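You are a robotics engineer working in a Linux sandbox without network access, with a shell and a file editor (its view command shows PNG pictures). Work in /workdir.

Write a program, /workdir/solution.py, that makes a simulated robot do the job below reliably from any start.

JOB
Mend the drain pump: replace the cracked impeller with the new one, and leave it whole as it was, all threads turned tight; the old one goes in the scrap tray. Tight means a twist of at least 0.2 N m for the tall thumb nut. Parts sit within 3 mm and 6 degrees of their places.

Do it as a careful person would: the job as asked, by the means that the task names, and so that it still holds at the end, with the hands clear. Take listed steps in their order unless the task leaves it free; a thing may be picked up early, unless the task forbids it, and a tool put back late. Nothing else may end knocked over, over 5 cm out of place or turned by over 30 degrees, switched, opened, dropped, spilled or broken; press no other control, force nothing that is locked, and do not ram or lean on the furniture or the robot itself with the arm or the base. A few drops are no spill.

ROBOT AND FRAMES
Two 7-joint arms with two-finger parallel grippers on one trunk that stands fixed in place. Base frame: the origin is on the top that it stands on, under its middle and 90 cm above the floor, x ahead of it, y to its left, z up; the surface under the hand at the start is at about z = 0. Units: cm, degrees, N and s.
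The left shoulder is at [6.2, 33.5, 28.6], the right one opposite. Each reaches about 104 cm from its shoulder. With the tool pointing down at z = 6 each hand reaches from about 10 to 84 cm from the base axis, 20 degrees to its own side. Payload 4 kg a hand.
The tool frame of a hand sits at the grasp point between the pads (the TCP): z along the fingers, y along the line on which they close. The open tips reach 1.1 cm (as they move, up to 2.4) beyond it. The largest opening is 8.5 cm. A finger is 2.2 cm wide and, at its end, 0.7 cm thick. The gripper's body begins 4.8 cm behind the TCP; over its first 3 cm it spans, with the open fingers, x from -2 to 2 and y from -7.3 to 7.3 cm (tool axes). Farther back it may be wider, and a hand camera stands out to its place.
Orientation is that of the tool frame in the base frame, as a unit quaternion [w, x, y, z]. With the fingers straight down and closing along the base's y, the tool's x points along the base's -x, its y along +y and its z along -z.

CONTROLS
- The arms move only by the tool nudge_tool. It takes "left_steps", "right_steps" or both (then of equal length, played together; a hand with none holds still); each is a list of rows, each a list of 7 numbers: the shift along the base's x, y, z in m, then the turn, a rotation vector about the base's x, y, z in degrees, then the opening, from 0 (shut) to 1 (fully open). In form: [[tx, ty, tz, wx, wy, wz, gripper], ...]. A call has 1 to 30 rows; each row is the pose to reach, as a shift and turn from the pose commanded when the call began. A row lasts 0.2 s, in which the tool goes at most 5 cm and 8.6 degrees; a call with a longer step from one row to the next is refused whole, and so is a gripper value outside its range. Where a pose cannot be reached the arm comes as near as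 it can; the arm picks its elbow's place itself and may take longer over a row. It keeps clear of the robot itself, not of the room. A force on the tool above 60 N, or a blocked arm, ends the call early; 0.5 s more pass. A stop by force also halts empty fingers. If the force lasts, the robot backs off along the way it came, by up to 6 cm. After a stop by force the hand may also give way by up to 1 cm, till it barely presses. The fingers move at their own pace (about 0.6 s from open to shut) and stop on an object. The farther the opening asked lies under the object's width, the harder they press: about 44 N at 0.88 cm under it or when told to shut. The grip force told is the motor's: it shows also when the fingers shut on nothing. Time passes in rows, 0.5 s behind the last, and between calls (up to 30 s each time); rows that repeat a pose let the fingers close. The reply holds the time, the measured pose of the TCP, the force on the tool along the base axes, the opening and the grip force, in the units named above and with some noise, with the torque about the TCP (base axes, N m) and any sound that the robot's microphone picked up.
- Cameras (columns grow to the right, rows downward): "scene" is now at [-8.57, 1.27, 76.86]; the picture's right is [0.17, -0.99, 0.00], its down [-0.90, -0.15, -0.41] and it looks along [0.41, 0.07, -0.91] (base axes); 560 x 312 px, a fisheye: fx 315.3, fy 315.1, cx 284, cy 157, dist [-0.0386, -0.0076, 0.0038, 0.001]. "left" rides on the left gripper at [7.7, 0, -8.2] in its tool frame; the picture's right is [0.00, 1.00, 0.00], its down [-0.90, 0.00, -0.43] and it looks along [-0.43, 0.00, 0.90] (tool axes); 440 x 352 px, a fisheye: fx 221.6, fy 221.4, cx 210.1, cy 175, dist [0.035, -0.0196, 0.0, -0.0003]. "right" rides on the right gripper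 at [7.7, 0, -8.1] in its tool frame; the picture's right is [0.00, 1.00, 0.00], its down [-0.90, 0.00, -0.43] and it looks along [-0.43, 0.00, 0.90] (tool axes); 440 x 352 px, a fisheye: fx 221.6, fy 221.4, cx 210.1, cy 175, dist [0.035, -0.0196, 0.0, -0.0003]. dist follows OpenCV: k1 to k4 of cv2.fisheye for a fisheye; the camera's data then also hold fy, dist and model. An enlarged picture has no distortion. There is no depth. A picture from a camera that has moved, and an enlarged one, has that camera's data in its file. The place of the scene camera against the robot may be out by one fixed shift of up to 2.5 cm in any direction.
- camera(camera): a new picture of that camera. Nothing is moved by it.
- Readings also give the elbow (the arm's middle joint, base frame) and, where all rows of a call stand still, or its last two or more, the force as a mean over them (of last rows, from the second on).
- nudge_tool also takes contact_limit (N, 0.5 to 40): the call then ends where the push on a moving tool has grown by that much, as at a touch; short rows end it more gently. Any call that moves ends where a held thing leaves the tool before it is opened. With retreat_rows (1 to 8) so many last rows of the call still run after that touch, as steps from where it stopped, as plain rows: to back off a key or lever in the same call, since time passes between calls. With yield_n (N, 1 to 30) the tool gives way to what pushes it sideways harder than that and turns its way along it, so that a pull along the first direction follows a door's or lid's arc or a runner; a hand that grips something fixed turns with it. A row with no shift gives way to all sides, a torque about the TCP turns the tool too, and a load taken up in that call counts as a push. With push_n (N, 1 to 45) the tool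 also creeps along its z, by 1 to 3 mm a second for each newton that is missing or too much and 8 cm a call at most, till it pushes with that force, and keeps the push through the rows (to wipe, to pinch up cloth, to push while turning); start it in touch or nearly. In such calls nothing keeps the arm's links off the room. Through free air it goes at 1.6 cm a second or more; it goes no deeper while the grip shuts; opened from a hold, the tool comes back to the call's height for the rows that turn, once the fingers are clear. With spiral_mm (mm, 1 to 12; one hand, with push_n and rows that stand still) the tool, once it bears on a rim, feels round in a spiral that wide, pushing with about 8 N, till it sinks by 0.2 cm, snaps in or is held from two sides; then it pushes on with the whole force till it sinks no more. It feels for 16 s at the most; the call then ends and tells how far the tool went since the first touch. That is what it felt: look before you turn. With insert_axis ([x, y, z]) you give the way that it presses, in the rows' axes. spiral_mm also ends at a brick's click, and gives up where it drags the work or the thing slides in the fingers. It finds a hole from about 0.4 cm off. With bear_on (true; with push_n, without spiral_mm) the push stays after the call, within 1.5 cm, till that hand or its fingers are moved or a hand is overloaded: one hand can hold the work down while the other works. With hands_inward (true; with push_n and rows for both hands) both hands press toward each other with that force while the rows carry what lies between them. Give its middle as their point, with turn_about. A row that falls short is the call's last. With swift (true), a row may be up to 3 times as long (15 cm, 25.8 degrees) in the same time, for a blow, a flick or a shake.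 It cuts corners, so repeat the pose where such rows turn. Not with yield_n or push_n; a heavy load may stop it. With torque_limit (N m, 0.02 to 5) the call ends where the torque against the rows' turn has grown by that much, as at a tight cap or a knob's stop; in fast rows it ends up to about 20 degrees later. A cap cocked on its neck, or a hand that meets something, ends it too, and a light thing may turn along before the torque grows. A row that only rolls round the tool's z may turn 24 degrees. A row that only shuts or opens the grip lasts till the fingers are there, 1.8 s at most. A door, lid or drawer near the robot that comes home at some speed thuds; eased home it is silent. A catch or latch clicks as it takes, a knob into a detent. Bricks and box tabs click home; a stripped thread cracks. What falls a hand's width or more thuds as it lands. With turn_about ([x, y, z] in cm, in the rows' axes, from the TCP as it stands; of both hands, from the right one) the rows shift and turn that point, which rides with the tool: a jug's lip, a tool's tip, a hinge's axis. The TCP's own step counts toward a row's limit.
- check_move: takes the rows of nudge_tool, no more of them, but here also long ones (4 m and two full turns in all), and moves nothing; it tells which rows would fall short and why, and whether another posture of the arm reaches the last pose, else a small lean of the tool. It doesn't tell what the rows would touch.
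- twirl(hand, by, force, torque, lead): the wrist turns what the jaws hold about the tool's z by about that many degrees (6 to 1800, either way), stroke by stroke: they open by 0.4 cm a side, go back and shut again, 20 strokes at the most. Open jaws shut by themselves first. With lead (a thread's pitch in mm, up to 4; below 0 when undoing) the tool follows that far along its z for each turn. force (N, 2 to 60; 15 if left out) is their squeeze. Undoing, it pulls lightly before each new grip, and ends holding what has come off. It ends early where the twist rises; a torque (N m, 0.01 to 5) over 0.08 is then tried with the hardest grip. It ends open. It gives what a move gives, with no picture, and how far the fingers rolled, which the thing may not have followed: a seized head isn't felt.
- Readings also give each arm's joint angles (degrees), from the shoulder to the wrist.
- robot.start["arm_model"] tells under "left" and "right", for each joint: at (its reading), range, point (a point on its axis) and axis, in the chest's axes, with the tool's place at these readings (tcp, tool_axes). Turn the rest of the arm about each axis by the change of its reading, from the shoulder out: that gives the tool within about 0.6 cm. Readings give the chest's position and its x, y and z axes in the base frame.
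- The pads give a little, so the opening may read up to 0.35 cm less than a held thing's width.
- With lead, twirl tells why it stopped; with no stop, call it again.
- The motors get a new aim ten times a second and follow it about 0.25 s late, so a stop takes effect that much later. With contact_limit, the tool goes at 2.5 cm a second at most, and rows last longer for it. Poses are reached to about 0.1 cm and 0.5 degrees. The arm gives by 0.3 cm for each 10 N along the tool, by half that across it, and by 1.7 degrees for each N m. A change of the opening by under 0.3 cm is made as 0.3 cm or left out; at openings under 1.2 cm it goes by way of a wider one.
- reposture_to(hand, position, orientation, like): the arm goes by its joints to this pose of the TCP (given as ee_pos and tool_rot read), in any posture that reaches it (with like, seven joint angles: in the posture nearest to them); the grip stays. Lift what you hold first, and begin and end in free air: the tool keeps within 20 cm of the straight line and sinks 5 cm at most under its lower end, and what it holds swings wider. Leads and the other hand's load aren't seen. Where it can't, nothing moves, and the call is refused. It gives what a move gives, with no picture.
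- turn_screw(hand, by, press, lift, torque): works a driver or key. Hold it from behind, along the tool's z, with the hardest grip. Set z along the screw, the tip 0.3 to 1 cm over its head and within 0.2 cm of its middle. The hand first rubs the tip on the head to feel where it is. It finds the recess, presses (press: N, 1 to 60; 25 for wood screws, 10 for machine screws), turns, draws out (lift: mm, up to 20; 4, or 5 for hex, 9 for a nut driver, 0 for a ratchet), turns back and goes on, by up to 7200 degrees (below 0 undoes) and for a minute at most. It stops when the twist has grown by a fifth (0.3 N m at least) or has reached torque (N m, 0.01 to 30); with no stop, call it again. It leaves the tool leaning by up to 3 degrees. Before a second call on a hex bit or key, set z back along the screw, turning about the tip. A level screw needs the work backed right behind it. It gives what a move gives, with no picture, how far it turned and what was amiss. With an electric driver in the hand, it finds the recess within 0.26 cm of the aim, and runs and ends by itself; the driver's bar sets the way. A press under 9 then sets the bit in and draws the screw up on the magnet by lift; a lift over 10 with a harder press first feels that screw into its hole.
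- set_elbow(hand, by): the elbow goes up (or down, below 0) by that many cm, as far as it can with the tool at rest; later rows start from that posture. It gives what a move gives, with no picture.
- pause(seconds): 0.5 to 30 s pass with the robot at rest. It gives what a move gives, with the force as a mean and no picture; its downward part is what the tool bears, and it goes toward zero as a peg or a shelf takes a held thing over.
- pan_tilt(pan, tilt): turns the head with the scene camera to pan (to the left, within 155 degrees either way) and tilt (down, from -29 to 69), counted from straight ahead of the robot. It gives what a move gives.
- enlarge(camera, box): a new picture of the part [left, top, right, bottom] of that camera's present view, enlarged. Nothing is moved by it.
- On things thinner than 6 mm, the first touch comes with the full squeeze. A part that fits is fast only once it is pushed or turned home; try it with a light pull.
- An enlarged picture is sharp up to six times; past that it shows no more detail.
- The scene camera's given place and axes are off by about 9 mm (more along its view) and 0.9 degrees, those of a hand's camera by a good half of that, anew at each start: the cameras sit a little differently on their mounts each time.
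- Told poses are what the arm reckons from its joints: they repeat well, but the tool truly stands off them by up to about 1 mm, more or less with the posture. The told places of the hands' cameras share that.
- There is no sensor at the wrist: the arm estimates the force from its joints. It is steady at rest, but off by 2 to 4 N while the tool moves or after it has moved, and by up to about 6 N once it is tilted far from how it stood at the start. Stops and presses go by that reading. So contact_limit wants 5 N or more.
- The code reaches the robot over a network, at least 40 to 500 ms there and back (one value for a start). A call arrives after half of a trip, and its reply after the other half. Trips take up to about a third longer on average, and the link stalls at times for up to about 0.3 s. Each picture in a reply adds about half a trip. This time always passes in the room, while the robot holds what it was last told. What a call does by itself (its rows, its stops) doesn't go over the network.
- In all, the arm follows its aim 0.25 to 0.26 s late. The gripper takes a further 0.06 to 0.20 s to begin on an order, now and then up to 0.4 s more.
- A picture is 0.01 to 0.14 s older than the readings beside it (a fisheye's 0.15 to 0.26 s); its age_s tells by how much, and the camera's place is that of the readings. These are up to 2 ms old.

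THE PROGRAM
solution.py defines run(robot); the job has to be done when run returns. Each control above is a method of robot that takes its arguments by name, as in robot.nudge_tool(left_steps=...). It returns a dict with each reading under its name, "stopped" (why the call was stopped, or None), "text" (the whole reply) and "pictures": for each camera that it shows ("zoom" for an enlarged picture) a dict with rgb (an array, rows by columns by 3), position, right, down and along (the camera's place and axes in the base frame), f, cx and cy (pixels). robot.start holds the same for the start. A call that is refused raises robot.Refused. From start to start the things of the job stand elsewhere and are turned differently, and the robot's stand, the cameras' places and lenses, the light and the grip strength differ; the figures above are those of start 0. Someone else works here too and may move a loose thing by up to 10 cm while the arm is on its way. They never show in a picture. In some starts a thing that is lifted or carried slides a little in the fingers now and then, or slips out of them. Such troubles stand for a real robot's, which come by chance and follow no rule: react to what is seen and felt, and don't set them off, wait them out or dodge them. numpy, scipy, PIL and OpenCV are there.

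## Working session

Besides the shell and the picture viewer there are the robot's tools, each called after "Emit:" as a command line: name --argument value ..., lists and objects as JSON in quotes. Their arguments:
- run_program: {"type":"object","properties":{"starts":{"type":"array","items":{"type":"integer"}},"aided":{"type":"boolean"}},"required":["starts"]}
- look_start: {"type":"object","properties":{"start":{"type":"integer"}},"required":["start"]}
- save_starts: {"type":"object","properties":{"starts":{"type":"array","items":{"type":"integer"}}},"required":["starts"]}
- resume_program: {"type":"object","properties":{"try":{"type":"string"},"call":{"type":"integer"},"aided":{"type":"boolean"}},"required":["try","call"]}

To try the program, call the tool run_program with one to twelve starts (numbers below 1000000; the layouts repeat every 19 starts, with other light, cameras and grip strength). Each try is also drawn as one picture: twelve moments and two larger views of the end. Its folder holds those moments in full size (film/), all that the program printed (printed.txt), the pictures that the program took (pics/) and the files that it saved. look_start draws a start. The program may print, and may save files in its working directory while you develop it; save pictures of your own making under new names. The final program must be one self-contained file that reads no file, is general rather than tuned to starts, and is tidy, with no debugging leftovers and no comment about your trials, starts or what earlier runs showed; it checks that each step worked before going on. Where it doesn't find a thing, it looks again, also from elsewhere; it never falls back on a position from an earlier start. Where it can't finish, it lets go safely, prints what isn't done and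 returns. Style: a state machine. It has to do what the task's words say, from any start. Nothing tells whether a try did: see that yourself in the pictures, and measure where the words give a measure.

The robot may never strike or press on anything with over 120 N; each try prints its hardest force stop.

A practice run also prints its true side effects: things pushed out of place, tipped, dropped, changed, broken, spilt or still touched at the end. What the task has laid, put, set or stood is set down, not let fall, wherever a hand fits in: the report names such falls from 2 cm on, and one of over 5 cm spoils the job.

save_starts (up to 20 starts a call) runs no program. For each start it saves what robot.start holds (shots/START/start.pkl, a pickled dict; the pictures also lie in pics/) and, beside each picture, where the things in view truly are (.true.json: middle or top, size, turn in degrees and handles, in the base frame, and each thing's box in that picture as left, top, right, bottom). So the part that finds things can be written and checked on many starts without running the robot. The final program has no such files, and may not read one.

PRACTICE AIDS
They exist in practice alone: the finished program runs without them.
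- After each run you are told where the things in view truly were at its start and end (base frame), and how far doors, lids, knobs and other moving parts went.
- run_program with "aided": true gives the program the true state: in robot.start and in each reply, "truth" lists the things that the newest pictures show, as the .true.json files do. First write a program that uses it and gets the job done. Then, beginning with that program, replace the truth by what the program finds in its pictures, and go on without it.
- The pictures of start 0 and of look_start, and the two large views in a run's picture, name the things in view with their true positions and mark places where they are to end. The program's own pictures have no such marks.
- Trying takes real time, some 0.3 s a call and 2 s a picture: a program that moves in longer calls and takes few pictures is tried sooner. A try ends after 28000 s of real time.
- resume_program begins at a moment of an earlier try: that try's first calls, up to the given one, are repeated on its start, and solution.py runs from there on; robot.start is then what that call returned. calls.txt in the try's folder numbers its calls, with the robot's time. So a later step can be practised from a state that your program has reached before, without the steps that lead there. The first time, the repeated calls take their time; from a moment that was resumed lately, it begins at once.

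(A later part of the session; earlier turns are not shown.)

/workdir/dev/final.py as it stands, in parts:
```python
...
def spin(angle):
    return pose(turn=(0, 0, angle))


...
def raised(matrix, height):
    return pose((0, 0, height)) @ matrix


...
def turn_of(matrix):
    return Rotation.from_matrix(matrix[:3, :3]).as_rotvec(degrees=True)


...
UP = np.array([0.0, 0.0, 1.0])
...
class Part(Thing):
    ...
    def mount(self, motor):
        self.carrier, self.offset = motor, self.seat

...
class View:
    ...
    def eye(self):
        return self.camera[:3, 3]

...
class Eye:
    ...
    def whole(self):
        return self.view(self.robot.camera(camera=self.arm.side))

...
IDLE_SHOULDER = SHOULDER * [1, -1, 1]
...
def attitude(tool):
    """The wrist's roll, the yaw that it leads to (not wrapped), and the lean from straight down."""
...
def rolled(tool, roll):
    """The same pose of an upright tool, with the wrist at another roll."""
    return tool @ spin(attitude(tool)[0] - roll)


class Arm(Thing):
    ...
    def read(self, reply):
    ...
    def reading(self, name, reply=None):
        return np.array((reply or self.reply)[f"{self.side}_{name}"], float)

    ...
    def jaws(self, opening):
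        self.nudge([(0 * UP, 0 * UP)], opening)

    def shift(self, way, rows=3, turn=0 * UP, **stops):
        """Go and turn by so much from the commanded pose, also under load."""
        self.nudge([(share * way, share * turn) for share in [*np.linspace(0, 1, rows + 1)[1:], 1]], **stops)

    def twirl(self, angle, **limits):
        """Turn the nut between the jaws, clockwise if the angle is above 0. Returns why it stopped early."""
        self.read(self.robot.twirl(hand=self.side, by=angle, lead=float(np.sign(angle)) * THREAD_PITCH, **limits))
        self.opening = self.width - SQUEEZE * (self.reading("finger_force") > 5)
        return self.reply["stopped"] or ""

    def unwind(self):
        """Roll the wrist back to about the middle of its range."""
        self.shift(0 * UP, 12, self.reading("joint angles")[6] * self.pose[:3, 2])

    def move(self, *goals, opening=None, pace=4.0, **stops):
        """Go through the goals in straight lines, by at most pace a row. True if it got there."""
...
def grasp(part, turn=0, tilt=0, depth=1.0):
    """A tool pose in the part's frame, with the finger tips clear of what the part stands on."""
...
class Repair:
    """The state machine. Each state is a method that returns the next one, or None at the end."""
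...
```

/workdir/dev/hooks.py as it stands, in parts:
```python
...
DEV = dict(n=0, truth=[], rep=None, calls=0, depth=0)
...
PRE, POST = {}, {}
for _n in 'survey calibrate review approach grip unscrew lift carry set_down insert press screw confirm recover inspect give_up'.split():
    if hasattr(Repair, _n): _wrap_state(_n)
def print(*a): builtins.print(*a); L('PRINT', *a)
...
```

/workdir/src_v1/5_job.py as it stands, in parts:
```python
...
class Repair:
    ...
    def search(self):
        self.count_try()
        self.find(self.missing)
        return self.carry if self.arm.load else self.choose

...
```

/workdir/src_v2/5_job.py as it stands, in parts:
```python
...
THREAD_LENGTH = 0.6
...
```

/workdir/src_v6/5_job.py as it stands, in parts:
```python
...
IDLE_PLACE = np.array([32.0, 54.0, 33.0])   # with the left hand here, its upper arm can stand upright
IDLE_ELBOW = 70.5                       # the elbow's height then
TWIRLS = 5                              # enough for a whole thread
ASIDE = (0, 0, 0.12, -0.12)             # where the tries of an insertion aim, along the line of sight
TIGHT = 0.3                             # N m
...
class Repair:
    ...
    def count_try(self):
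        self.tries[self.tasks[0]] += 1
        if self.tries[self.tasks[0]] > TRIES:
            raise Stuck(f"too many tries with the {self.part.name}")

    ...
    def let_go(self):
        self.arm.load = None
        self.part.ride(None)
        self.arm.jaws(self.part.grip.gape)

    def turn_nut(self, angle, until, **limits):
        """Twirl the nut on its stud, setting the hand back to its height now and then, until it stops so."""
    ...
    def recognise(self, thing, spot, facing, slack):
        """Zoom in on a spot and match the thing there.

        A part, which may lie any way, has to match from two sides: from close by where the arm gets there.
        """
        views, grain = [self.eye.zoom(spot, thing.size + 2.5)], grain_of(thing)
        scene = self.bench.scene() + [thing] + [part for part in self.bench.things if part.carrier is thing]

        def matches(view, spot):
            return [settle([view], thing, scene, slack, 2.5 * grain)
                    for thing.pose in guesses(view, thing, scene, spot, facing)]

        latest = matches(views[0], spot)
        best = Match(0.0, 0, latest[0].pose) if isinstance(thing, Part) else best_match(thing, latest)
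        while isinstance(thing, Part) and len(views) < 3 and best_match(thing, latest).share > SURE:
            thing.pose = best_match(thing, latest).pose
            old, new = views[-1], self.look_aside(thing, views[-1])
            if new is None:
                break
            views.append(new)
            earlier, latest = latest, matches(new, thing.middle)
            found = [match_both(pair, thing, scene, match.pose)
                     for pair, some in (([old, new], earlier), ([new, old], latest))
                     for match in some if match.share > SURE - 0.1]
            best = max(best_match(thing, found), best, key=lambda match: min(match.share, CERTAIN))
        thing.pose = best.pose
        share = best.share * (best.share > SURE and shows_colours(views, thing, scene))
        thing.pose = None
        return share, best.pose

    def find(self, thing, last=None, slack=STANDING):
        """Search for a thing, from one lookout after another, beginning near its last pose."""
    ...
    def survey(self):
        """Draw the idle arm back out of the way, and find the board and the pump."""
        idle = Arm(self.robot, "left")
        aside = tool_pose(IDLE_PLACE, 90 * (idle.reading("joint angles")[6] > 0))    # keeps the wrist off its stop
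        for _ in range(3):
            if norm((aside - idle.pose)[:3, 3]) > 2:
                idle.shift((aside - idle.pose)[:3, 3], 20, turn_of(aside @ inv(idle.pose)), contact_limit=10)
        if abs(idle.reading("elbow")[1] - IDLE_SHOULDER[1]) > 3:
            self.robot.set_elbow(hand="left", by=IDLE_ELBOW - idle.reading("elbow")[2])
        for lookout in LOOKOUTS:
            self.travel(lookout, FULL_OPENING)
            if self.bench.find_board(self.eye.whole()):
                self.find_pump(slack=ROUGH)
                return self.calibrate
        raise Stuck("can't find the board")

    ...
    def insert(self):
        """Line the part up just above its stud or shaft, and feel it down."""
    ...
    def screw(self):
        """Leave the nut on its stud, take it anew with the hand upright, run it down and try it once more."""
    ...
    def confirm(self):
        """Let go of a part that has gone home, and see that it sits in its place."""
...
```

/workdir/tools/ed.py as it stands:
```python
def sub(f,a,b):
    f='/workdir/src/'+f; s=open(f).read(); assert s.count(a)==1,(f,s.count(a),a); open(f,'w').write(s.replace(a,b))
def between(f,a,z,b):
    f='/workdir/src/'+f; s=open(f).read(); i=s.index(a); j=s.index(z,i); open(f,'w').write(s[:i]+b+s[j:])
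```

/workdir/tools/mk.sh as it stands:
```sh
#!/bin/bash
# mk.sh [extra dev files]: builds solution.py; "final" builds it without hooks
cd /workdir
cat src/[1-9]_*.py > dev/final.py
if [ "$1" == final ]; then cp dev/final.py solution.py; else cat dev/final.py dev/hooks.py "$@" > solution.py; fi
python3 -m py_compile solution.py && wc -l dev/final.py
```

```bash
cd /workdir && cat > tools/tight.py <<'E'
import sys,re,pickle,glob,numpy as np
for d in sys.argv[1:]:
    print('---',d); cur=None; seq=[]
    L=open(d+'/log.txt').read().split('\n')
    for i,l in enumerate(L):
        if l.startswith('== '):
            if cur and seq:
                y=''
                for k in L[i:i+12]:
                    m=re.search(r'see_seated thumb.*(err \[.*?\]) true yaw (-?\d+)',k)
                    if m: y=f'zerr {m[1].split()[-1]} true yaw {int(m[2])-90}'; break
                print(' ',cur,' '.join(seq),y)
            m=re.match(r'== (screw|unscrew) \[thumb nut (\d)',l); cur=m and m[1]+m[2]; seq=[]
        elif 'twirl' in l and cur:
            m=re.search(r"'by': (-?\d+).*p\[.*?, .*?, (.*?)\].*Tz(\S+) .* J7 (\S+).*rolled: (\S+) strokes: (\d+)(.*)",l)
            seq.append(f"{float(m[5]):.0f}/{m[6]}"+('T' if 'torque asked' in m[7] else 'O' if 'come off' in m[7] else '?'+m[7][:60] if m[7].strip() else ''))
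E
python3 tools/tight.py runs/020_start* runs/015_start*
```

```text
--- runs/020_start37
  unscrew1 -681/6 -720/5 -720/5 -180/2O 
  unscrew2 -681/6 -720/5 -720/5 -180/2O 
  unscrew3 -870/6 -720/5 -720/5O 
  screw3 980/6 900/6 295/4T 2/2T zerr 0.08] true yaw -126
  screw2 970/6 900/6 295/4T 1/2T zerr 0.11] true yaw -143
  screw1 980/6 866/7 299/4T 2/2T zerr 0.12] true yaw -129
--- runs/020_start38
  unscrew1 -681/6 -720/5 -720/5 -180/2O 
  unscrew2 -860/6 -720/5 -720/5O 
  unscrew3 -870/6 -720/5 -720/5O 
  screw3 980/6 900/6 295/4T 1/2T zerr 0.12] true yaw -129
  screw2 970/6 910/6 296/4T 1/2T zerr 0.18] true yaw -129
  screw1 752/6T 60/1 60/2 60/2 60/2 60/2 zerr 0.07] true yaw -69
  unscrew1 -860/6 -360/3O 
  screw1 879/8 706/6 566/6T 1/2T zerr 0.14] true yaw -85
--- runs/020_start42
  unscrew1 -671/6 -720/5 -720/5 -180/2O 
  unscrew2 -671/6 -720/5 -720/5 -180/2O 
  unscrew3 -870/6 -720/5 -720/5O 
  screw3 990/6 900/6 277/4T 1/2T zerr 0.14] true yaw -119
  screw2 970/6 900/6 296/4T 1/2T zerr 0.08] true yaw -127
  screw1 987/7 757/6 347/4T 11/2T zerr 0.21] true yaw -88
--- runs/020_start48
  unscrew1 -661/6 -720/5 -720/5 -190/2O 
  unscrew2 -840/6 -720/5 -720/5O 
  unscrew3 -681/6 -720/5 -720/5 -180/2O 
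  screw3 980/6 900/6 296/4T 1/2T zerr 0.06] true yaw 13
  screw2 960/6 900/6 296/4T 0/2T zerr -0.01] true yaw -123
  screw1 970/6 890/6 296/4T 1/2T zerr 0.07] true yaw -94
--- runs/015_start23
  unscrew1 -671/6 -720/5 -720/5 -180/2O 
  unscrew2 -850/6 -720/5 -720/5O 
  unscrew3 -870/6 -720/5 -720/5O 
  screw3 990/6 900/6 270/4T 1/2T zerr 0.06] true yaw -113
  screw2 970/6 900/6 296/4T 1/2T zerr 0.08] true yaw -121
  screw1 970/6 720/5 476/5T 1/2T zerr 0.04] true yaw -84
--- runs/015_start26
  unscrew1 -860/6 -720/5 -720/5O 
  unscrew2 -860/6 -720/5 -720/5O 
  unscrew3 -870/6 -720/5 -720/5O 
  screw3 980/6 720/5 450/5T 0/2T zerr 0.09] true yaw -122
  screw2 970/6 910/6 296/4T 1/2T zerr 0.11] true yaw -5
  screw1 980/6 917/7 245/4T 1/2T zerr 0.03] true yaw -114
--- runs/015_start27
  unscrew1 -860/6 -720/5 -720/5O 
  unscrew2 -860/6 -720/5 -720/5O 
  unscrew3 -870/6 -720/5 -720/5O 
  screw3 980/6 900/6 321/4T 1/2T zerr ] true yaw -152
  screw2 980/6 890/6 305/4T 0/2T zerr 0.05] true yaw -120
  screw1 860/7 900/6 399/5T 8/2T zerr 0.06] true yaw -114
--- runs/015_start28
  unscrew1 -681/6 -720/5 -720/5 -180/2O 
  unscrew2 -860/6 -720/5 -720/5O 
  unscrew3 -870/6 -720/5 -720/5O 
  screw3 980/6 720/5 475/5T 1/2T zerr ] true yaw -124
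  screw2 980/6 900/6 296/4T 0/2T zerr 0.08] true yaw -118
  screw1 980/6 900/6 271/4T 1/2T zerr 0.05] true yaw -94
```

```bash
cd /workdir && grep -ho "torque[^,}]*" runs/00[2-6]*/calls.txt | sort | uniq -c | head; ls runs/003_start0 runs/004_start0 | head -30; grep -n "twirl" runs/003_start0/calls.txt runs/004_start0/calls.txt | head -30 | cut -c1-200; python3 - <<'E'
import re,glob
for d in sorted(glob.glob('runs/020_start*')+glob.glob('runs/015_start*')):
    L=open(d+'/log.txt').read().split('\n'); out=[]; y0=None
    for i,l in enumerate(L):
        m=re.search(r'see_load thumb.*true yaw (-?\d+)',l)
        if m: y0=int(m[1])
        m=re.search(r'see_seated thumb nut (\d).*true yaw (-?\d+)',l)
        if m and y0 is not None: out.append(f"n{m[1]}:{(y0-int(m[2])+180)%360-180}"); y0=None
    print(d,out)
E
```

```text
runs/003_start0:
a0.pkl
a0.png
a1.pkl
a1.png
a2.pkl
a2.png
b0.pkl
b0.png
c0.pkl
c0.png
c1.pkl
c1.png
c2.pkl
c2.png
calls.txt
film
film.png
l0.pkl
l0.png
l1.pkl
l1.png
l2.pkl
l2.png
l3.pkl
l3.png
l4.pkl
l4.png
l5.pkl
l5.png
runs/004_start0/calls.txt:19:19 91.4 s twirl
runs/004_start0/calls.txt:21:21 162.3 s twirl
runs/004_start0/calls.txt:23:23 229.7 s twirl
runs/015_start23 ['n3:22', 'n2:28', 'n1:20']
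runs/015_start26 ['n3:28', 'n2:23', 'n1:38']
runs/015_start27 ['n3:60', 'n2:24', 'n1:24']
runs/015_start28 ['n3:33', 'n2:23', 'n1:25']
runs/020_start37 ['n3:28', 'n2:27', 'n1:25']
runs/020_start38 ['n3:24', 'n2:31', 'n1:-13', 'n1:28']
runs/020_start42 ['n3:29', 'n2:25', 'n1:26']
runs/020_start48 ['n3:24', 'n2:25', 'n1:25']
```

```bash
cd /workdir && cat > dev/x5.py <<'E'
def _exp(self):
    arm, nut = self.arm, self.part
    def yaw(tag):
        self.eye.whole()
        t = min([x for x in DEV['truth'] if x['name'] == 'tall thumb nut'], key=lambda x: norm(np.array(x['centre']) - nut.middle))
        m = [x for x in DEV['truth'] if x['name'] == 'pump motor']
        L('YAW', tag, t['yaw'], t['centre'], 'motor', m and m[0]['yaw'], 'Tz', arm.reading('ft_torque')[2], 'tool yaw %.1f' % attitude(arm.pose)[1])
    yaw('start')
    arm.twirl(-90); yaw('loosened'); arm.unwind()
    if self.robot.start['left_ee_pos'][0] > 43:
        for tq in (0.1, 0.2, 0.3, 0.3, 0.4, 0.5, 0.6, 0.8):
            arm.twirl(200, torque=tq); yaw(f'twirl {tq}')
    else:
        arm.jaws(0)
        for k in range(16):
            arm.shift(0 * UP, 3, -(20 if k < 3 else 5) * UP); arm.read(self.robot.pause(seconds=0.6)); yaw(f'step {k}')
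            if abs(arm.reading('ft_torque')[2]) > 0.7: break
        arm.jaws(4); yaw('open')
    arm.move(raised(arm.pose, 8))
    self.tasks.clear()
    return None
Repair.unscrew = _exp
Repair.review = lambda self: self.approach
E
tools/mk.sh dev/x5.py
```

```text
1497 dev/final.py
```

Emit:
run_program --starts '[0,6]' --aided true

```text
start 0: the program ran to its end; ended at 176 s after 42 calls; force stops 0; side effects: none; picture: runs/021_start0/film.png
truly, at the start (base frame, cm): pump motor middle [28.5, 11.0, 5.4], turned -90.0 degrees; new impeller middle [26.5, -20.0, 1.8], turned -90.0 degrees; pump housing middle [28.6, 11.0, 10.4], turned -90.0 degrees; shaft cap middle [28.5, 11.0, 9.9], turned -90.0 degrees; tall thumb nut middle [33.9, 11.0, 9.9], turned -90.0 degrees; tall thumb nut middle [26.2, 15.9, 9.9], turned -90.0 degrees; tall thumb nut middle [26.2, 6.1, 9.9], turned -90.0 degrees; cracked impeller middle [28.5, 11.0, 8.2], turned -90.0 degrees; scrap top [23.5, 30.0, 1.3], turned -90.0 degrees; starch trigger middle [40.4, 60.3, 18.1], turned to -0.0 degrees (shut 0.0, open 20.0); stain remover trigger middle [56.5, 59.7, 18.1], turned to -0.0 degrees (shut 0.0, open 20.0); starch spray bottle middle [43.9, 61.0, 11.6], turned -170.0 degrees; iron heat dial middle [57.5, 28.5, 7.9], turned to 0.0 degrees (shut 0.0, open 270.0); stain remover spray bottle middle [59.9, 60.9, 11.6], turned -160.0 degrees; leaflet middle [54.0, -12.8, 13.7], turned -90.0 degrees; blue project board middle [29.5, 11.0, 0.5], turned -90.0 degrees
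truly, at the end (base frame, cm): pump motor middle [29.1, 10.9, 5.4], turned -90.0 degrees; new impeller middle [26.5, -20.0, 1.8], turned -90.0 degrees; pump housing middle [29.1, 10.9, 10.4], turned -90.0 degrees; tall thumb nut middle [34.5, 10.9, 9.9], turned -126.0 degrees; tall thumb nut middle [26.8, 15.8, 9.9], turned -90.0 degrees; tall thumb nut middle [26.8, 6.0, 9.9], turned -90.0 degrees; scrap top [23.5, 30.0, 1.3], turned -90.0 degrees; starch trigger middle [40.4, 60.3, 18.1], turned to -0.0 degrees (shut 0.0, open 20.0); blue project board middle [29.5, 11.0, 0.5], turned -90.0 degrees; starch spray bottle middle [43.9, 61.0, 11.6], turned -170.0 degrees; scrap tray middle [23.5, 30.0, 2.3], turned -90.0 degrees; stain remover trigger middle [56.5, 59.7, 18.1], turned to -0.0 degrees (shut 0.0, open 20.0); iron heat dial middle [57.5, 28.5, 7.9], turned to 0.0 degrees (shut 0.0, open 270.0); clothes brush middle [26.0, 61.0, 1.8], turned -176.0 degrees; leaflet middle [54.0, -12.8, 13.7], turned -90.0 degrees; iron cord middle [62.2, 1.9, 3.4]
truly, parts that move: starch trigger turns from 0 (shut) to 20 (open) degrees: -0 at the start, -0 to -0 on the way, -0 at the end; stain remover trigger turns from 0 (shut) to 20 (open) degrees: -0 at the start, -0 to -0 on the way, -0 at the end; iron heat dial turns from 0 (shut) to 270 (open) degrees: 0 at the start, 0 to 0 on the way, 0 at the end

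start 6: the program ran to its end; ended at 118 s after 77 calls; force stops 0; side effects: none; picture: runs/021_start6/film.png
truly, at the start (base frame, cm): pump motor middle [28.2, 11.5, 5.4], turned -90.0 degrees; new impeller middle [26.0, -19.5, 1.8], turned -90.0 degrees; pump housing middle [28.3, 11.5, 10.4], turned -90.0 degrees; tall thumb nut middle [33.6, 11.5, 9.9], turned -90.0 degrees; tall thumb nut middle [26.0, 16.4, 9.9], turned -90.0 degrees; tall thumb nut middle [25.9, 6.6, 9.9], turned -90.0 degrees; scrap top [23.3, 30.5, 1.3], turned -90.0 degrees; starch trigger middle [40.4, 60.3, 18.1], turned to -0.0 degrees (shut 0.0, open 20.0); leaflet middle [54.0, -12.8, 13.7], turned -90.0 degrees; stain remover trigger middle [56.5, 59.7, 18.1], turned to -0.0 degrees (shut 0.0, open 20.0); starch spray bottle middle [43.9, 61.0, 11.6], turned -170.0 degrees; iron plug middle [67.8, -5.0, 17.2], turned -90.0 degrees; blue project board middle [29.2, 11.5, 0.5], turned -90.0 degrees; iron cord middle [62.2, 1.9, 3.4]; clothes brush middle [26.0, 61.0, 1.8], turned -176.0 degrees; stain remover spray bottle middle [59.9, 60.9, 11.6], turned -160.0 degrees
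truly, at the end (base frame, cm): pump motor middle [28.4, 11.5, 5.4], turned -91.0 degrees; new impeller middle [26.0, -19.5, 1.8], turned -90.0 degrees; pump housing middle [28.5, 11.5, 10.4], turned -91.0 degrees; tall thumb nut middle [33.8, 11.4, 9.9], turned -117.0 degrees; tall thumb nut middle [26.2, 16.4, 9.9], turned -91.0 degrees; tall thumb nut middle [26.0, 6.6, 9.9], turned -91.0 degrees; scrap top [23.3, 30.5, 1.3], turned -90.0 degrees; starch trigger middle [40.4, 60.3, 18.1], turned to -0.0 degrees (shut 0.0, open 20.0); blue project board middle [29.2, 11.5, 0.5], turned -90.0 degrees; starch spray bottle middle [43.9, 61.0, 11.6], turned -170.0 degrees; scrap tray middle [23.3, 30.5, 2.3], turned -90.0 degrees; stain remover trigger middle [56.5, 59.7, 18.1], turned to -0.0 degrees (shut 0.0, open 20.0); iron heat dial middle [57.5, 28.5, 7.9], turned to 0.0 degrees (shut 0.0, open 270.0); clothes brush middle [26.0, 61.0, 1.8], turned -176.0 degrees; leaflet middle [54.0, -12.8, 13.7], turned -90.0 degrees; iron middle [57.5, 30.0, 7.6], turned -90.0 degrees
truly, parts that move: starch trigger turns from 0 (shut) to 20 (open) degrees: -0 at the start, -0 to -0 on the way, -0 at the end; stain remover trigger turns from 0 (shut) to 20 (open) degrees: -0 at the start, -0 to -0 on the way, -0 at the end; iron heat dial turns from 0 (shut) to 270 (open) degrees: 0 at the start, 0 to 0 on the way, 0 at the end
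```

```bash
cd /workdir && for s in 0 6; do echo -- $s; grep "YAW\|twirl {" runs/021_start$s/log.txt | sed -E 's/np.float64//g; s/ +/ /g; s/.hand.: .right., //; s/the twist at the wrist rose to the torque asked for/TORQUE/' | cut -c1-220; done
```

```text
-- 0
YAW start -90.0 [33.9, 11.0, 9.9] motor -90.0 Tz 0.15 tool yaw -61.5
 .23 t54 twirl {'by': -90, 'lead': -1.0} -> p[33.75, 10.98, 12.97] F[0.1, -0.4, -1.8] Tz0.07 w3.71 J7 131 J3 -31 fingers rolled: -90.0 strokes: 3
YAW loosened 0.0 [33.9, 11.0, 9.9] motor -90.0 Tz 0.07 tool yaw 27.3
 .26 t71 twirl {'by': 200, 'lead': 1.0, 'torque': 0.1} -> p[33.93, 11.02, 12.9] F[-1.0, -0.4, -1.1] Tz0.06 w3.6 J7 -51 J3 22 fingers rolled: 71.0 strokes: 3 stopped: TORQUE
YAW twirl 0.1 -83.0 [33.9, 11.0, 9.9] motor -90.0 Tz 0.06 tool yaw -186.3
 .28 t83 twirl {'by': 200, 'lead': 1.0, 'torque': 0.2} -> p[33.95, 11.01, 12.9] F[0.4, -1.2, -1.0] Tz0.13 w3.6 J7 -62 J3 26 fingers rolled: 11.0 strokes: 2 stopped: TORQUE
YAW twirl 0.2 -98.0 [34.0, 11.0, 9.9] motor -90.0 Tz 0.13 tool yaw -200.2
 .30 t94 twirl {'by': 200, 'lead': 1.0, 'torque': 0.3} -> p[33.94, 11.03, 12.88] F[0.2, -0.9, -1.5] Tz0.05 w3.6 J7 -66 J3 26 fingers rolled: 1.0 strokes: 2 stopped: TORQUE
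YAW twirl 0.3 -101.0 [34.0, 11.0, 9.9] motor -90.0 Tz 0.05 tool yaw -204.6
 .32 t106 twirl {'by': 200, 'lead': 1.0, 'torque': 0.3} -> p[33.97, 11.05, 12.88] F[0.0, -2.4, -1.3] Tz-0.01 w3.6 J7 -70 J3 27 fingers rolled: 1.0 strokes: 2 stopped: TORQUE
YAW twirl 0.3 -105.0 [34.1, 11.0, 9.9] motor -90.0 Tz -0.01 tool yaw -209.2
 .34 t117 twirl {'by': 200, 'lead': 1.0, 'torque': 0.4} -> p[34.06, 11.1, 12.88] F[0.0, -1.0, -1.2] Tz0.22 w3.6 J7 -83 J3 30 fingers rolled: 11.0 strokes: 2 stopped: TORQUE
YAW twirl 0.4 -119.0 [34.2, 11.0, 9.9] motor -90.0 Tz 0.22 tool yaw -224.0
 .36 t128 twirl {'by': 200, 'lead': 1.0, 'torque': 0.5} -> p[34.06, 11.16, 12.87] F[-0.4, -0.6, -1.4] Tz0.02 w3.6 J7 -87 J3 31 fingers rolled: 1.0 strokes: 2 stopped: TORQUE
YAW twirl 0.5 -122.0 [34.3, 11.0, 9.9] motor -90.0 Tz 0.02 tool yaw -228.9
 .38 t154 twirl {'by': 200, 'lead': 1.0, 'torque': 0.6} -> p[34.35, 11.01, 12.87] F[-0.1, -0.8, -0.7] Tz0.05 w3.65 J7 -21 J3 6 fingers rolled: 98.0 strokes: 4 stopped: TORQUE
YAW twirl 0.6 -124.0 [34.4, 10.9, 9.9] motor -90.0 Tz 0.05 tool yaw -147.6
 .40 t175 twirl {'by': 200, 'lead': 1.0, 'torque': 0.8} -> p[34.35, 10.98, 12.85] F[0.1, -0.8, -1.5] Tz0.05 w3.71 J7 -40 J3 7 fingers rolled: 200.0 strokes: 3
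YAW twirl 0.8 -126.0 [34.5, 10.9, 9.9] motor -90.0 Tz 0.05 tool yaw -167.3
-- 6
YAW start -90.0 [33.6, 11.5, 9.9] motor -90.0 Tz 0.0 tool yaw -61.1
 .23 t57 twirl {'by': -90, 'lead': -1.0} -> p[33.63, 11.44, 12.89] F[0.5, -1.0, 0.9] Tz-0.03 w3.74 J7 128 J3 -34 fingers rolled: -90.0 strokes: 3
YAW loosened -1.0 [33.6, 11.5, 9.9] motor -90.0 Tz -0.03 tool yaw 27.6
YAW step 0 -21.0 [33.6, 11.5, 9.9] motor -90.0 Tz 0.11 tool yaw -120.7
YAW step 1 -40.0 [33.6, 11.5, 9.9] motor -90.0 Tz 0.06 tool yaw -140.5
YAW step 2 -60.0 [33.6, 11.5, 9.9] motor -90.0 Tz 0.06 tool yaw -160.5
YAW step 3 -65.0 [33.6, 11.5, 9.9] motor -90.0 Tz 0.06 tool yaw -165.5
YAW step 4 -70.0 [33.6, 11.5, 9.9] motor -90.0 Tz 0.11 tool yaw -170.6
YAW step 5 -75.0 [33.6, 11.5, 9.9] motor -90.0 Tz 0.0 tool yaw -175.8
YAW step 6 -80.0 [33.6, 11.5, 9.9] motor -90.0 Tz 0.04 tool yaw -180.6
YAW step 7 -84.0 [33.6, 11.5, 9.9] motor -90.0 Tz -0.11 tool yaw -185.6
YAW step 8 -89.0 [33.6, 11.5, 9.9] motor -90.0 Tz -0.17 tool yaw -190.6
YAW step 9 -94.0 [33.7, 11.5, 9.9] motor -90.0 Tz -0.16 tool yaw -195.3
YAW step 10 -98.0 [33.7, 11.5, 9.9] motor -90.0 Tz 0.13 tool yaw -200.6
YAW step 11 -102.0 [33.7, 11.5, 9.9] motor -90.0 Tz 0.08 tool yaw -205.3
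YAW step 12 -106.0 [33.7, 11.5, 9.9] motor -90.0 Tz 0.2 tool yaw -210.5
YAW step 13 -110.0 [33.7, 11.4, 9.9] motor -90.0 Tz 0.25 tool yaw -215.3
YAW step 14 -113.0 [33.8, 11.4, 9.9] motor -91.0 Tz 0.3 tool yaw -220.3
YAW step 15 -117.0 [33.8, 11.4, 9.9] motor -91.0 Tz 0.39 tool yaw -225.3
YAW open -117.0 [33.8, 11.4, 9.9] motor -91.0 Tz 0.05 tool yaw -225.3
```

```bash
cd /workdir && python3 - <<'E'
import sys; sys.path.insert(0,'/workdir/tools')
from ed import *
between('5_job.py','    def screw(self):','    def confirm(self):','''    def screw(self):
        """Leave the nut on its stud, and set the hand upright round it."""
        nut = self.part
        self.let_go()
        nut.mount(self.bench.motor)
        self.arm.move(rolled(raised(nut.pose, THREAD_LENGTH / 2) @ grasp(nut), 60))
        return self.tighten

    def tighten(self):
        """Run the nut down. If it stops, and stops again when it is tried anew, give it a last nip."""
        arm = self.arm
        stopped = self.turn_nut(1200, "twist", torque=TIGHT)
        if stopped and "twist" not in arm.twirl(60, torque=TIGHT):
            self.count_try()
            return self.tighten
        if stopped:
            arm.twirl(12, force=60, torque=1.5 * TIGHT)
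        arm.unwind()
        return self.confirm if stopped else self.recover

''')
E
sed -i "s/press screw confirm/press screw tighten confirm/" dev/hooks.py; sed -i 's/(screw|unscrew)/(screw|tighten|unscrew)/' tools/tight.py
f=runs/020_start48/log.txt; n=$(grep -n "#83 see" $f | head -1 | cut -d: -f1); sed -n "$((n-9)),$((n+75))p" $f | sed -E 's/np.float64//g; s/( [01]\.[0-9]{2}\/[0-9]+)+//; s/ +/ /g; s/ cpu.*//; s/ J7.*J3 -?[0-9]+//' | grep -v " see .* True" | cut -c1-220
```

```text
 #80 see_seated housing True at [32.11 16.48 10.48] yaw -1.1 tilt 0.0 | err [-0.19 0.08 0.08] true yaw -1 tilt 0
 confirm ['0.92/323'] at [32.06 16.47 10.4 ] yaw -1.0 tilt 0.0 | err [-0.24 0.07 -0. ] true yaw -1 tilt 0
== approach [thumb nut 3 fitted] goal fitted tries 0 t 1038 call 262
 .263 t1040 5r [ -7.11 -13.14 -0.91] [0.1 0.1 0.5] g3.5 -> p[25.06, 3.29, 17.23] F[-0.4, 0.4, 1.5] Tz-0.04 w3.52
 #82 undisturbed True
== grip [thumb nut 3 fitted] goal fitted tries 1 t 1040 call 265
 .266 t1046 21r [ -0.06 0.03 -10.2 ] [0. 0. 0.2] g3.5 {'contact_limit': 6} -> p[24.93, 3.39, 7.03] F[-0.8, -1.0, 0.7] Tz0.03 w3.52
 .267 t1047 3r [-0.01 0. -0.97] [0. 0. 0.] g3.5 {'contact_limit': 6} -> p[24.99, 3.37, 6.13] F[0.1, -0.5, 1.7] Tz0.05 w3.52
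 #83 see thumb nut 3 False at [24.99 3.32 3.2 ] yaw -20.0 tilt 0.0 | err [-7.21 0.42 0. ] true yaw 44 tilt 0
== review [thumb nut 3 fitted] goal fitted tries 1 t 1047 call 268
 .269 t1048 4r [ 0. 0. 11.15] [-0. 0. -0.] g3.5 -> p[24.95, 3.34, 17.25] F[-0.4, -0.7, -0.2] Tz0.07 w3.52
 .270 t1050 7r [ 6.05 14.66 12.75] [-0. -0. 9.7] g8.5 -> p[31.02, 18.01, 29.9] F[0.0, 0.6, -1.0] Tz0.06 w8.49
 .273 t1052 6r [ 0.98 -15.99 0.05] [0.1 0.3 0.2] g8.5 -> p[31.92, 2.01, 30.06] F[-0.5, -0.2, 0.3] Tz-0.03 w8.49
 #87 see thumb nut 3 False at [24.99 3.32 3.2 ] yaw -20.0 tilt 0.0 | err [-7.21 0.42 0. ] true yaw 44 tilt 0
 .277 t1054 4r [-7.94 7.97 -0.1 ] [-0.1 -0.2 0.1] g8.5 -> p[23.98, 10.05, 29.88] F[-0.3, 0.1, -0.5] Tz0.0 w8.49
 .280 t1063 8r [ -1. -23.62 -12.63] [-0.1 -0.2 10.9] g8.5 -> p[23.06, -13.61, 17.32] F[1.0, 1.3, 0.1] Tz0.16 w8.49
 .282 t1073 9r [ 8.33 15.09 -0.05] [ 0.1 0.1 -60.2] g8.5 -> p[31.39, 1.52, 17.25] F[-0.9, -1.1, -0.9] Tz0.06 w8.49
 #92 recognise thumb nut 3 0.92 at [22.85 -3.62 2.18] yaw 69.3 tilt 90.0 | err [-0.05 0.08 0.08] true yaw 73 tilt 90
 .284 t1084 8r [-0.37 16.54 12.75] [ 0.3 -0. 49.1] g8.5 -> p[30.96, 18.04, 29.98] F[-0.1, -1.3, -0.2] Tz0.02 w8.49
== approach [thumb nut 3 fitted] goal fitted tries 1 t 1084 call 285
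 .286 t1089 14r [ -8.62 -23.23 -12.74] [ -0.6 0.2 -97.2] g3.5 -> p[22.35, -5.22, 17.26] F[-0.1, -0.9, 0.0] Tz-0.02 w3.52
 #94 undisturbed True 
== grip [thumb nut 3 fitted] goal set aside tries 2 t 1089 call 287
 .288 t1094 21r [ 0.04 0.06 -10.42] [ 0.1 -0.3 0.2] g3.5 {'contact_limit': 6} -> p[22.41, -5.15, 6.85] F[-0.3, -1.0, 0.0] Tz0.08 w3.52
 .289 t1096 8r [ 0.01 0.02 -3.47] [ 0. -0.1 0.1] g3.5 {'contact_limit': 6} -> p[22.44, -5.12, 3.4] F[-0.1, 0.3, 0.3] Tz0.04 w3.52
 .291 t1097 2r [ 0.02 0.05 -0.01] [ 0.1 0.1 -0.1] g3.5 -> p[22.44, -5.13, 3.41] F[-0.1, 0.3, 0.3] Tz0.03 w3.52
 .292 t1098 1r [0. 0. 0.] [0. 0. 0.] g1.3 -> p[22.44, -5.13, 3.4] F[0.8, 0.3, 0.2] Tz0.03 w2.39
== lift [thumb nut 3 fitted] goal set aside tries 2 t 1098 call 292
 .293 t1100 6r [0. 0. 2.] [ 0. -0. 0.] g1.3 {'contact_limit': 9} -> p[22.48, -5.05, 5.37] F[-0.3, -1.1, -1.2] Tz-0.13 w2.39
== carry [thumb nut 3 fitted] goal set aside tries 2 t 1100 call 293
 .294 t1102 8r [ 0. 0. 12.05] [-0. -0. 0.] g1.3 -> p[22.46, -5.08, 17.47] F[-0.8, -1.5, -0.4] Tz0.03 w2.39
 .295 t1105 10r [ 8.43 -5.23 -0.05] [-0. -0. 67.4] g1.3 -> p[30.87, -10.28, 17.36] F[1.2, -1.7, -0.7] Tz0.07 w2.39
 #96 see_load thumb nut 3 True at [29.56 -9.23 16.08] yaw 146.5 tilt 91.0 | err [-0.14 0.07 -0.02] true yaw 140 tilt 90 inhand [3.99 0.03 1.27] turn [0.16 0.88 0.04] planned [3.95 0. 1.23]
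 #97 undisturbed True
== set_down [thumb nut 3 fitted] goal set aside tries 2 t 1105 call 297
 .298 t1110 21r [ 0.08 -0.03 -10.15] [-0.4 -0.6 -0. ] g1.3 {'contact_limit': 6} -> p[30.91, -10.34, 7.21] F[0.3, -0.7, -0.4] Tz0.1 w2.39
 .299 t1112 6r [ 0.02 -0.01 -2.42] [-0.1 -0.2 -0. ] g1.3 {'contact_limit': 6} -> p[31.0, -10.36, 4.75] F[0.4, -0.9, 0.8] Tz0.08 w2.39
 .300 t1114 9r [-0.08 -0.01 -1.14] [-0.2 -0.1 -0.4] g1.3 {'contact_limit': 6} -> p[30.91, -10.31, 3.65] F[0.4, -0.8, 0.5] Tz0.09 w2.39
 .301 t1116 20r [ 0.01 -0.06 -5.54] [ 0.3 -0.1 0. ] g1.3 {'contact_limit': 6} -> p[30.93, -10.32, 3.39] F[0.9, -1.1, 1.4] Tz0.08 w2.39 stopped in row 3 (right hand): the force on the tool changed by as much as was asked;
 .302 t1116 1r [0. 0. 0.] [0. 0. 0.] g1.3 -> p[30.93, -10.33, 3.4] F[0.7, -1.0, 1.1] Tz0.09 w2.39
 .303 t1118 21r [-0.01 -0.03 -4.12] [ 0.2 -0.1 0. ] g1.3 {'contact_limit': 6} -> p[30.93, -10.33, 3.39] F[1.6, -0.2, 1.3] Tz0.07 w2.39 stopped in row 3 (right hand): the force on the tool changed by as much as was asked;
 .304 t1118 1r [0. 0. 0.] [0. 0. 0.] g1.3 -> p[30.93, -10.33, 3.39] F[1.6, -0.2, 1.2] Tz0.07 w2.39
== recover [thumb nut 3 fitted] goal set aside tries 2 t 1118 call 304
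 .305 t1119 1r [0. 0. 0.] [0. 0. 0.] g3.5 -> p[30.91, -10.32, 3.39] F[0.8, -0.6, -0.8] Tz0.15 w3.56
== review [thumb nut 3 fitted] goal set aside tries 2 t 1119 call 305
 .306 t1121 5r [ 0. 0. 13.92] [ 0. -0. -0.] g3.5 -> p[30.86, -10.36, 17.33] F[0.9, -0.3, 0.2] Tz0.05 w3.56
 .307 t1123 9r [ 0.14 28.36 12.67] [ 0.2 1.3 30. ] g8.5 -> p[31.0, 18.01, 29.93] F[-0.6, -1.4, -1.0] Tz0.03 w8.51
 .310 t1126 6r [ 0.98 -15.99 0.04] [ 0.4 -0.1 0.2] g8.5 -> p[32.06, 1.99, 30.06] F[-0.1, -2.2, 0.8] Tz0.05 w8.51
 .313 t1127 5r [-10.07 -8. -0.07] [-0.1 -0.2 0.1] g8.5 -> p[22.01, -6.01, 29.91] F[0.4, -1.0, -0.6] Tz0.04 w8.51
 .316 t1138 17r [ 14.91 -10.37 -12.66] [ -0.1 0.2 -124.3] g8.5 -> p[36.9, -16.39, 17.28] F[-1.8, 1.2, -0.8] Tz0.03 w8.51
 .318 t1149 9r [-16.71 4.35 -0.02] [ 0.1 -0.3 59.9] g8.5 -> p[20.18, -12.0, 17.29] F[1.1, -1.3, 0.4] Tz-0.09 w8.51
 #105 recognise thumb nut 3 0.9 at [29.76 -9.32 2.18] yaw -40.9 tilt 90.0 | err [-0.04 0.08 0.08] true yaw 140 tilt 90
 .320 t1160 10r [10.87 30.07 12.67] [-0.2 0.2 64.3] g8.5 -> p[30.97, 18.06, 29.95] F[-0.4, -0.5, 1.0] Tz-0.02 w8.51
== approach [thumb nut 3 fitted] goal set aside tries 2 t 1160 call 321
 .322 t1166 21r [ 0.49 -20.28 -8.7 ] [ -15.8 23.4 -144.3] g3.5 -> p[31.46, -2.26, 21.22] F[-0.3, -0.7, -0.5] Tz0.05 w3.47
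 .323 t1168 10r [ 0.21 -8.69 -3.73] [-15.8 23.4 -56.7] g3.5 -> p[31.74, -10.96, 17.49] F[1.9, 0.1, 2.0] Tz0.2 w3.47
 #107 undisturbed True 
== grip [thumb nut 3 fitted] goal set aside tries 3 t 1168 call 324
 .325 t1173 21r [ -0.02 -0.08 -10.45] [-0.4 -0. -0.4] g3.5 {'contact_limit': 6} -> p[31.66, -11.01, 7.08] F[1.1, -0.7, -0.6] Tz0.02 w3.47
 .326 t1176 8r [-0.01 -0.03 -3.48] [-0.1 -0. -0.1] g3.5 {'contact_limit': 6} -> p[31.7, -11.04, 3.56] F[0.7, -0.7, 0.0] Tz0.11 w3.47
 .328 t1177 2r [ 0.12 -0.14 -0.01] [-0.1 0. -1.2] g3.5 -> p[31.87, -11.15, 3.57] F[1.6, 0.4, -0.8] Tz0.13 w3.47
 .329 t1178 1r [0. 0. 0.] [0. 0. 0.] g1.3 -> p[31.76, -11.2, 3.57] F[2.1, -0.8, 0.7] Tz0.15 w2.39
== lift [thumb nut 3 fitted] goal set aside tries 3 t 1178 call 329
 .330 t1180 6r [0. 0. 2.] [ 0. 0. -0.] g1.3 {'contact_limit': 9} -> p[31.83, -11.22, 5.56] F[1.1, -0.5, -0.3] Tz0.06 w2.39
== carry [thumb nut 3 fitted] goal set aside tries 3 t 1180 call 330
 .331 t1182 8r [ 0. 0. 12.03] [ 0. 0. -0.] g1.3 -> p[31.83, -11.18, 17.67] F[1.2, -1.0, -0.2] Tz-0.02 w2.39
 .332 t1185 13r [8.81 4.28 2.14] [-58.4 -68.4 0.8] g1.3 -> p[40.66, -6.89, 19.75] F[-0.9, -0.7, -1.7] Tz0.08 w2.39
 #109 see_load thumb nut 3 True at [41.61 -7.77 17.19] yaw -40.8 tilt 0.8 | err [-0.19 0.03 0.19] true yaw 124 tilt 0 inhand [-3.43 -0.01 3.63] turn [ 0.13 -0.38 0.75] planned [-3.42 0. 3.67]
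 #110 undisturbed True
== set_down [thumb nut 3 fitted] goal set aside tries 3 t 1185 call 334
```

```bash
cd /workdir && python3 - <<'E'
import sys; sys.path.insert(0,'/workdir/tools')
from ed import *
sub('5_job.py','''        if abs(idle.reading("elbow")[1] - IDLE_SHOULDER[1]) > 3:
            self.robot.set_elbow(hand="left", by=IDLE_ELBOW - idle.reading("elbow")[2])
''','''        self.robot.set_elbow(hand="left", by=15)
''')
sub('5_job.py','''IDLE_ELBOW = 70.5                       # the elbow's height then
''','')
sub('5_job.py','''        thing.pose = None
        return share, best.pose
''','''        thing.pose = None
        alike = [best.pose @ spin(turn) for turn in range(0, 360, thing.repeats or 360)]
        return share, min(alike, key=lambda place: norm(turn_of(spin(-facing) @ place)))
''')
E
tools/mk.sh
```

```text
1506 dev/final.py
```

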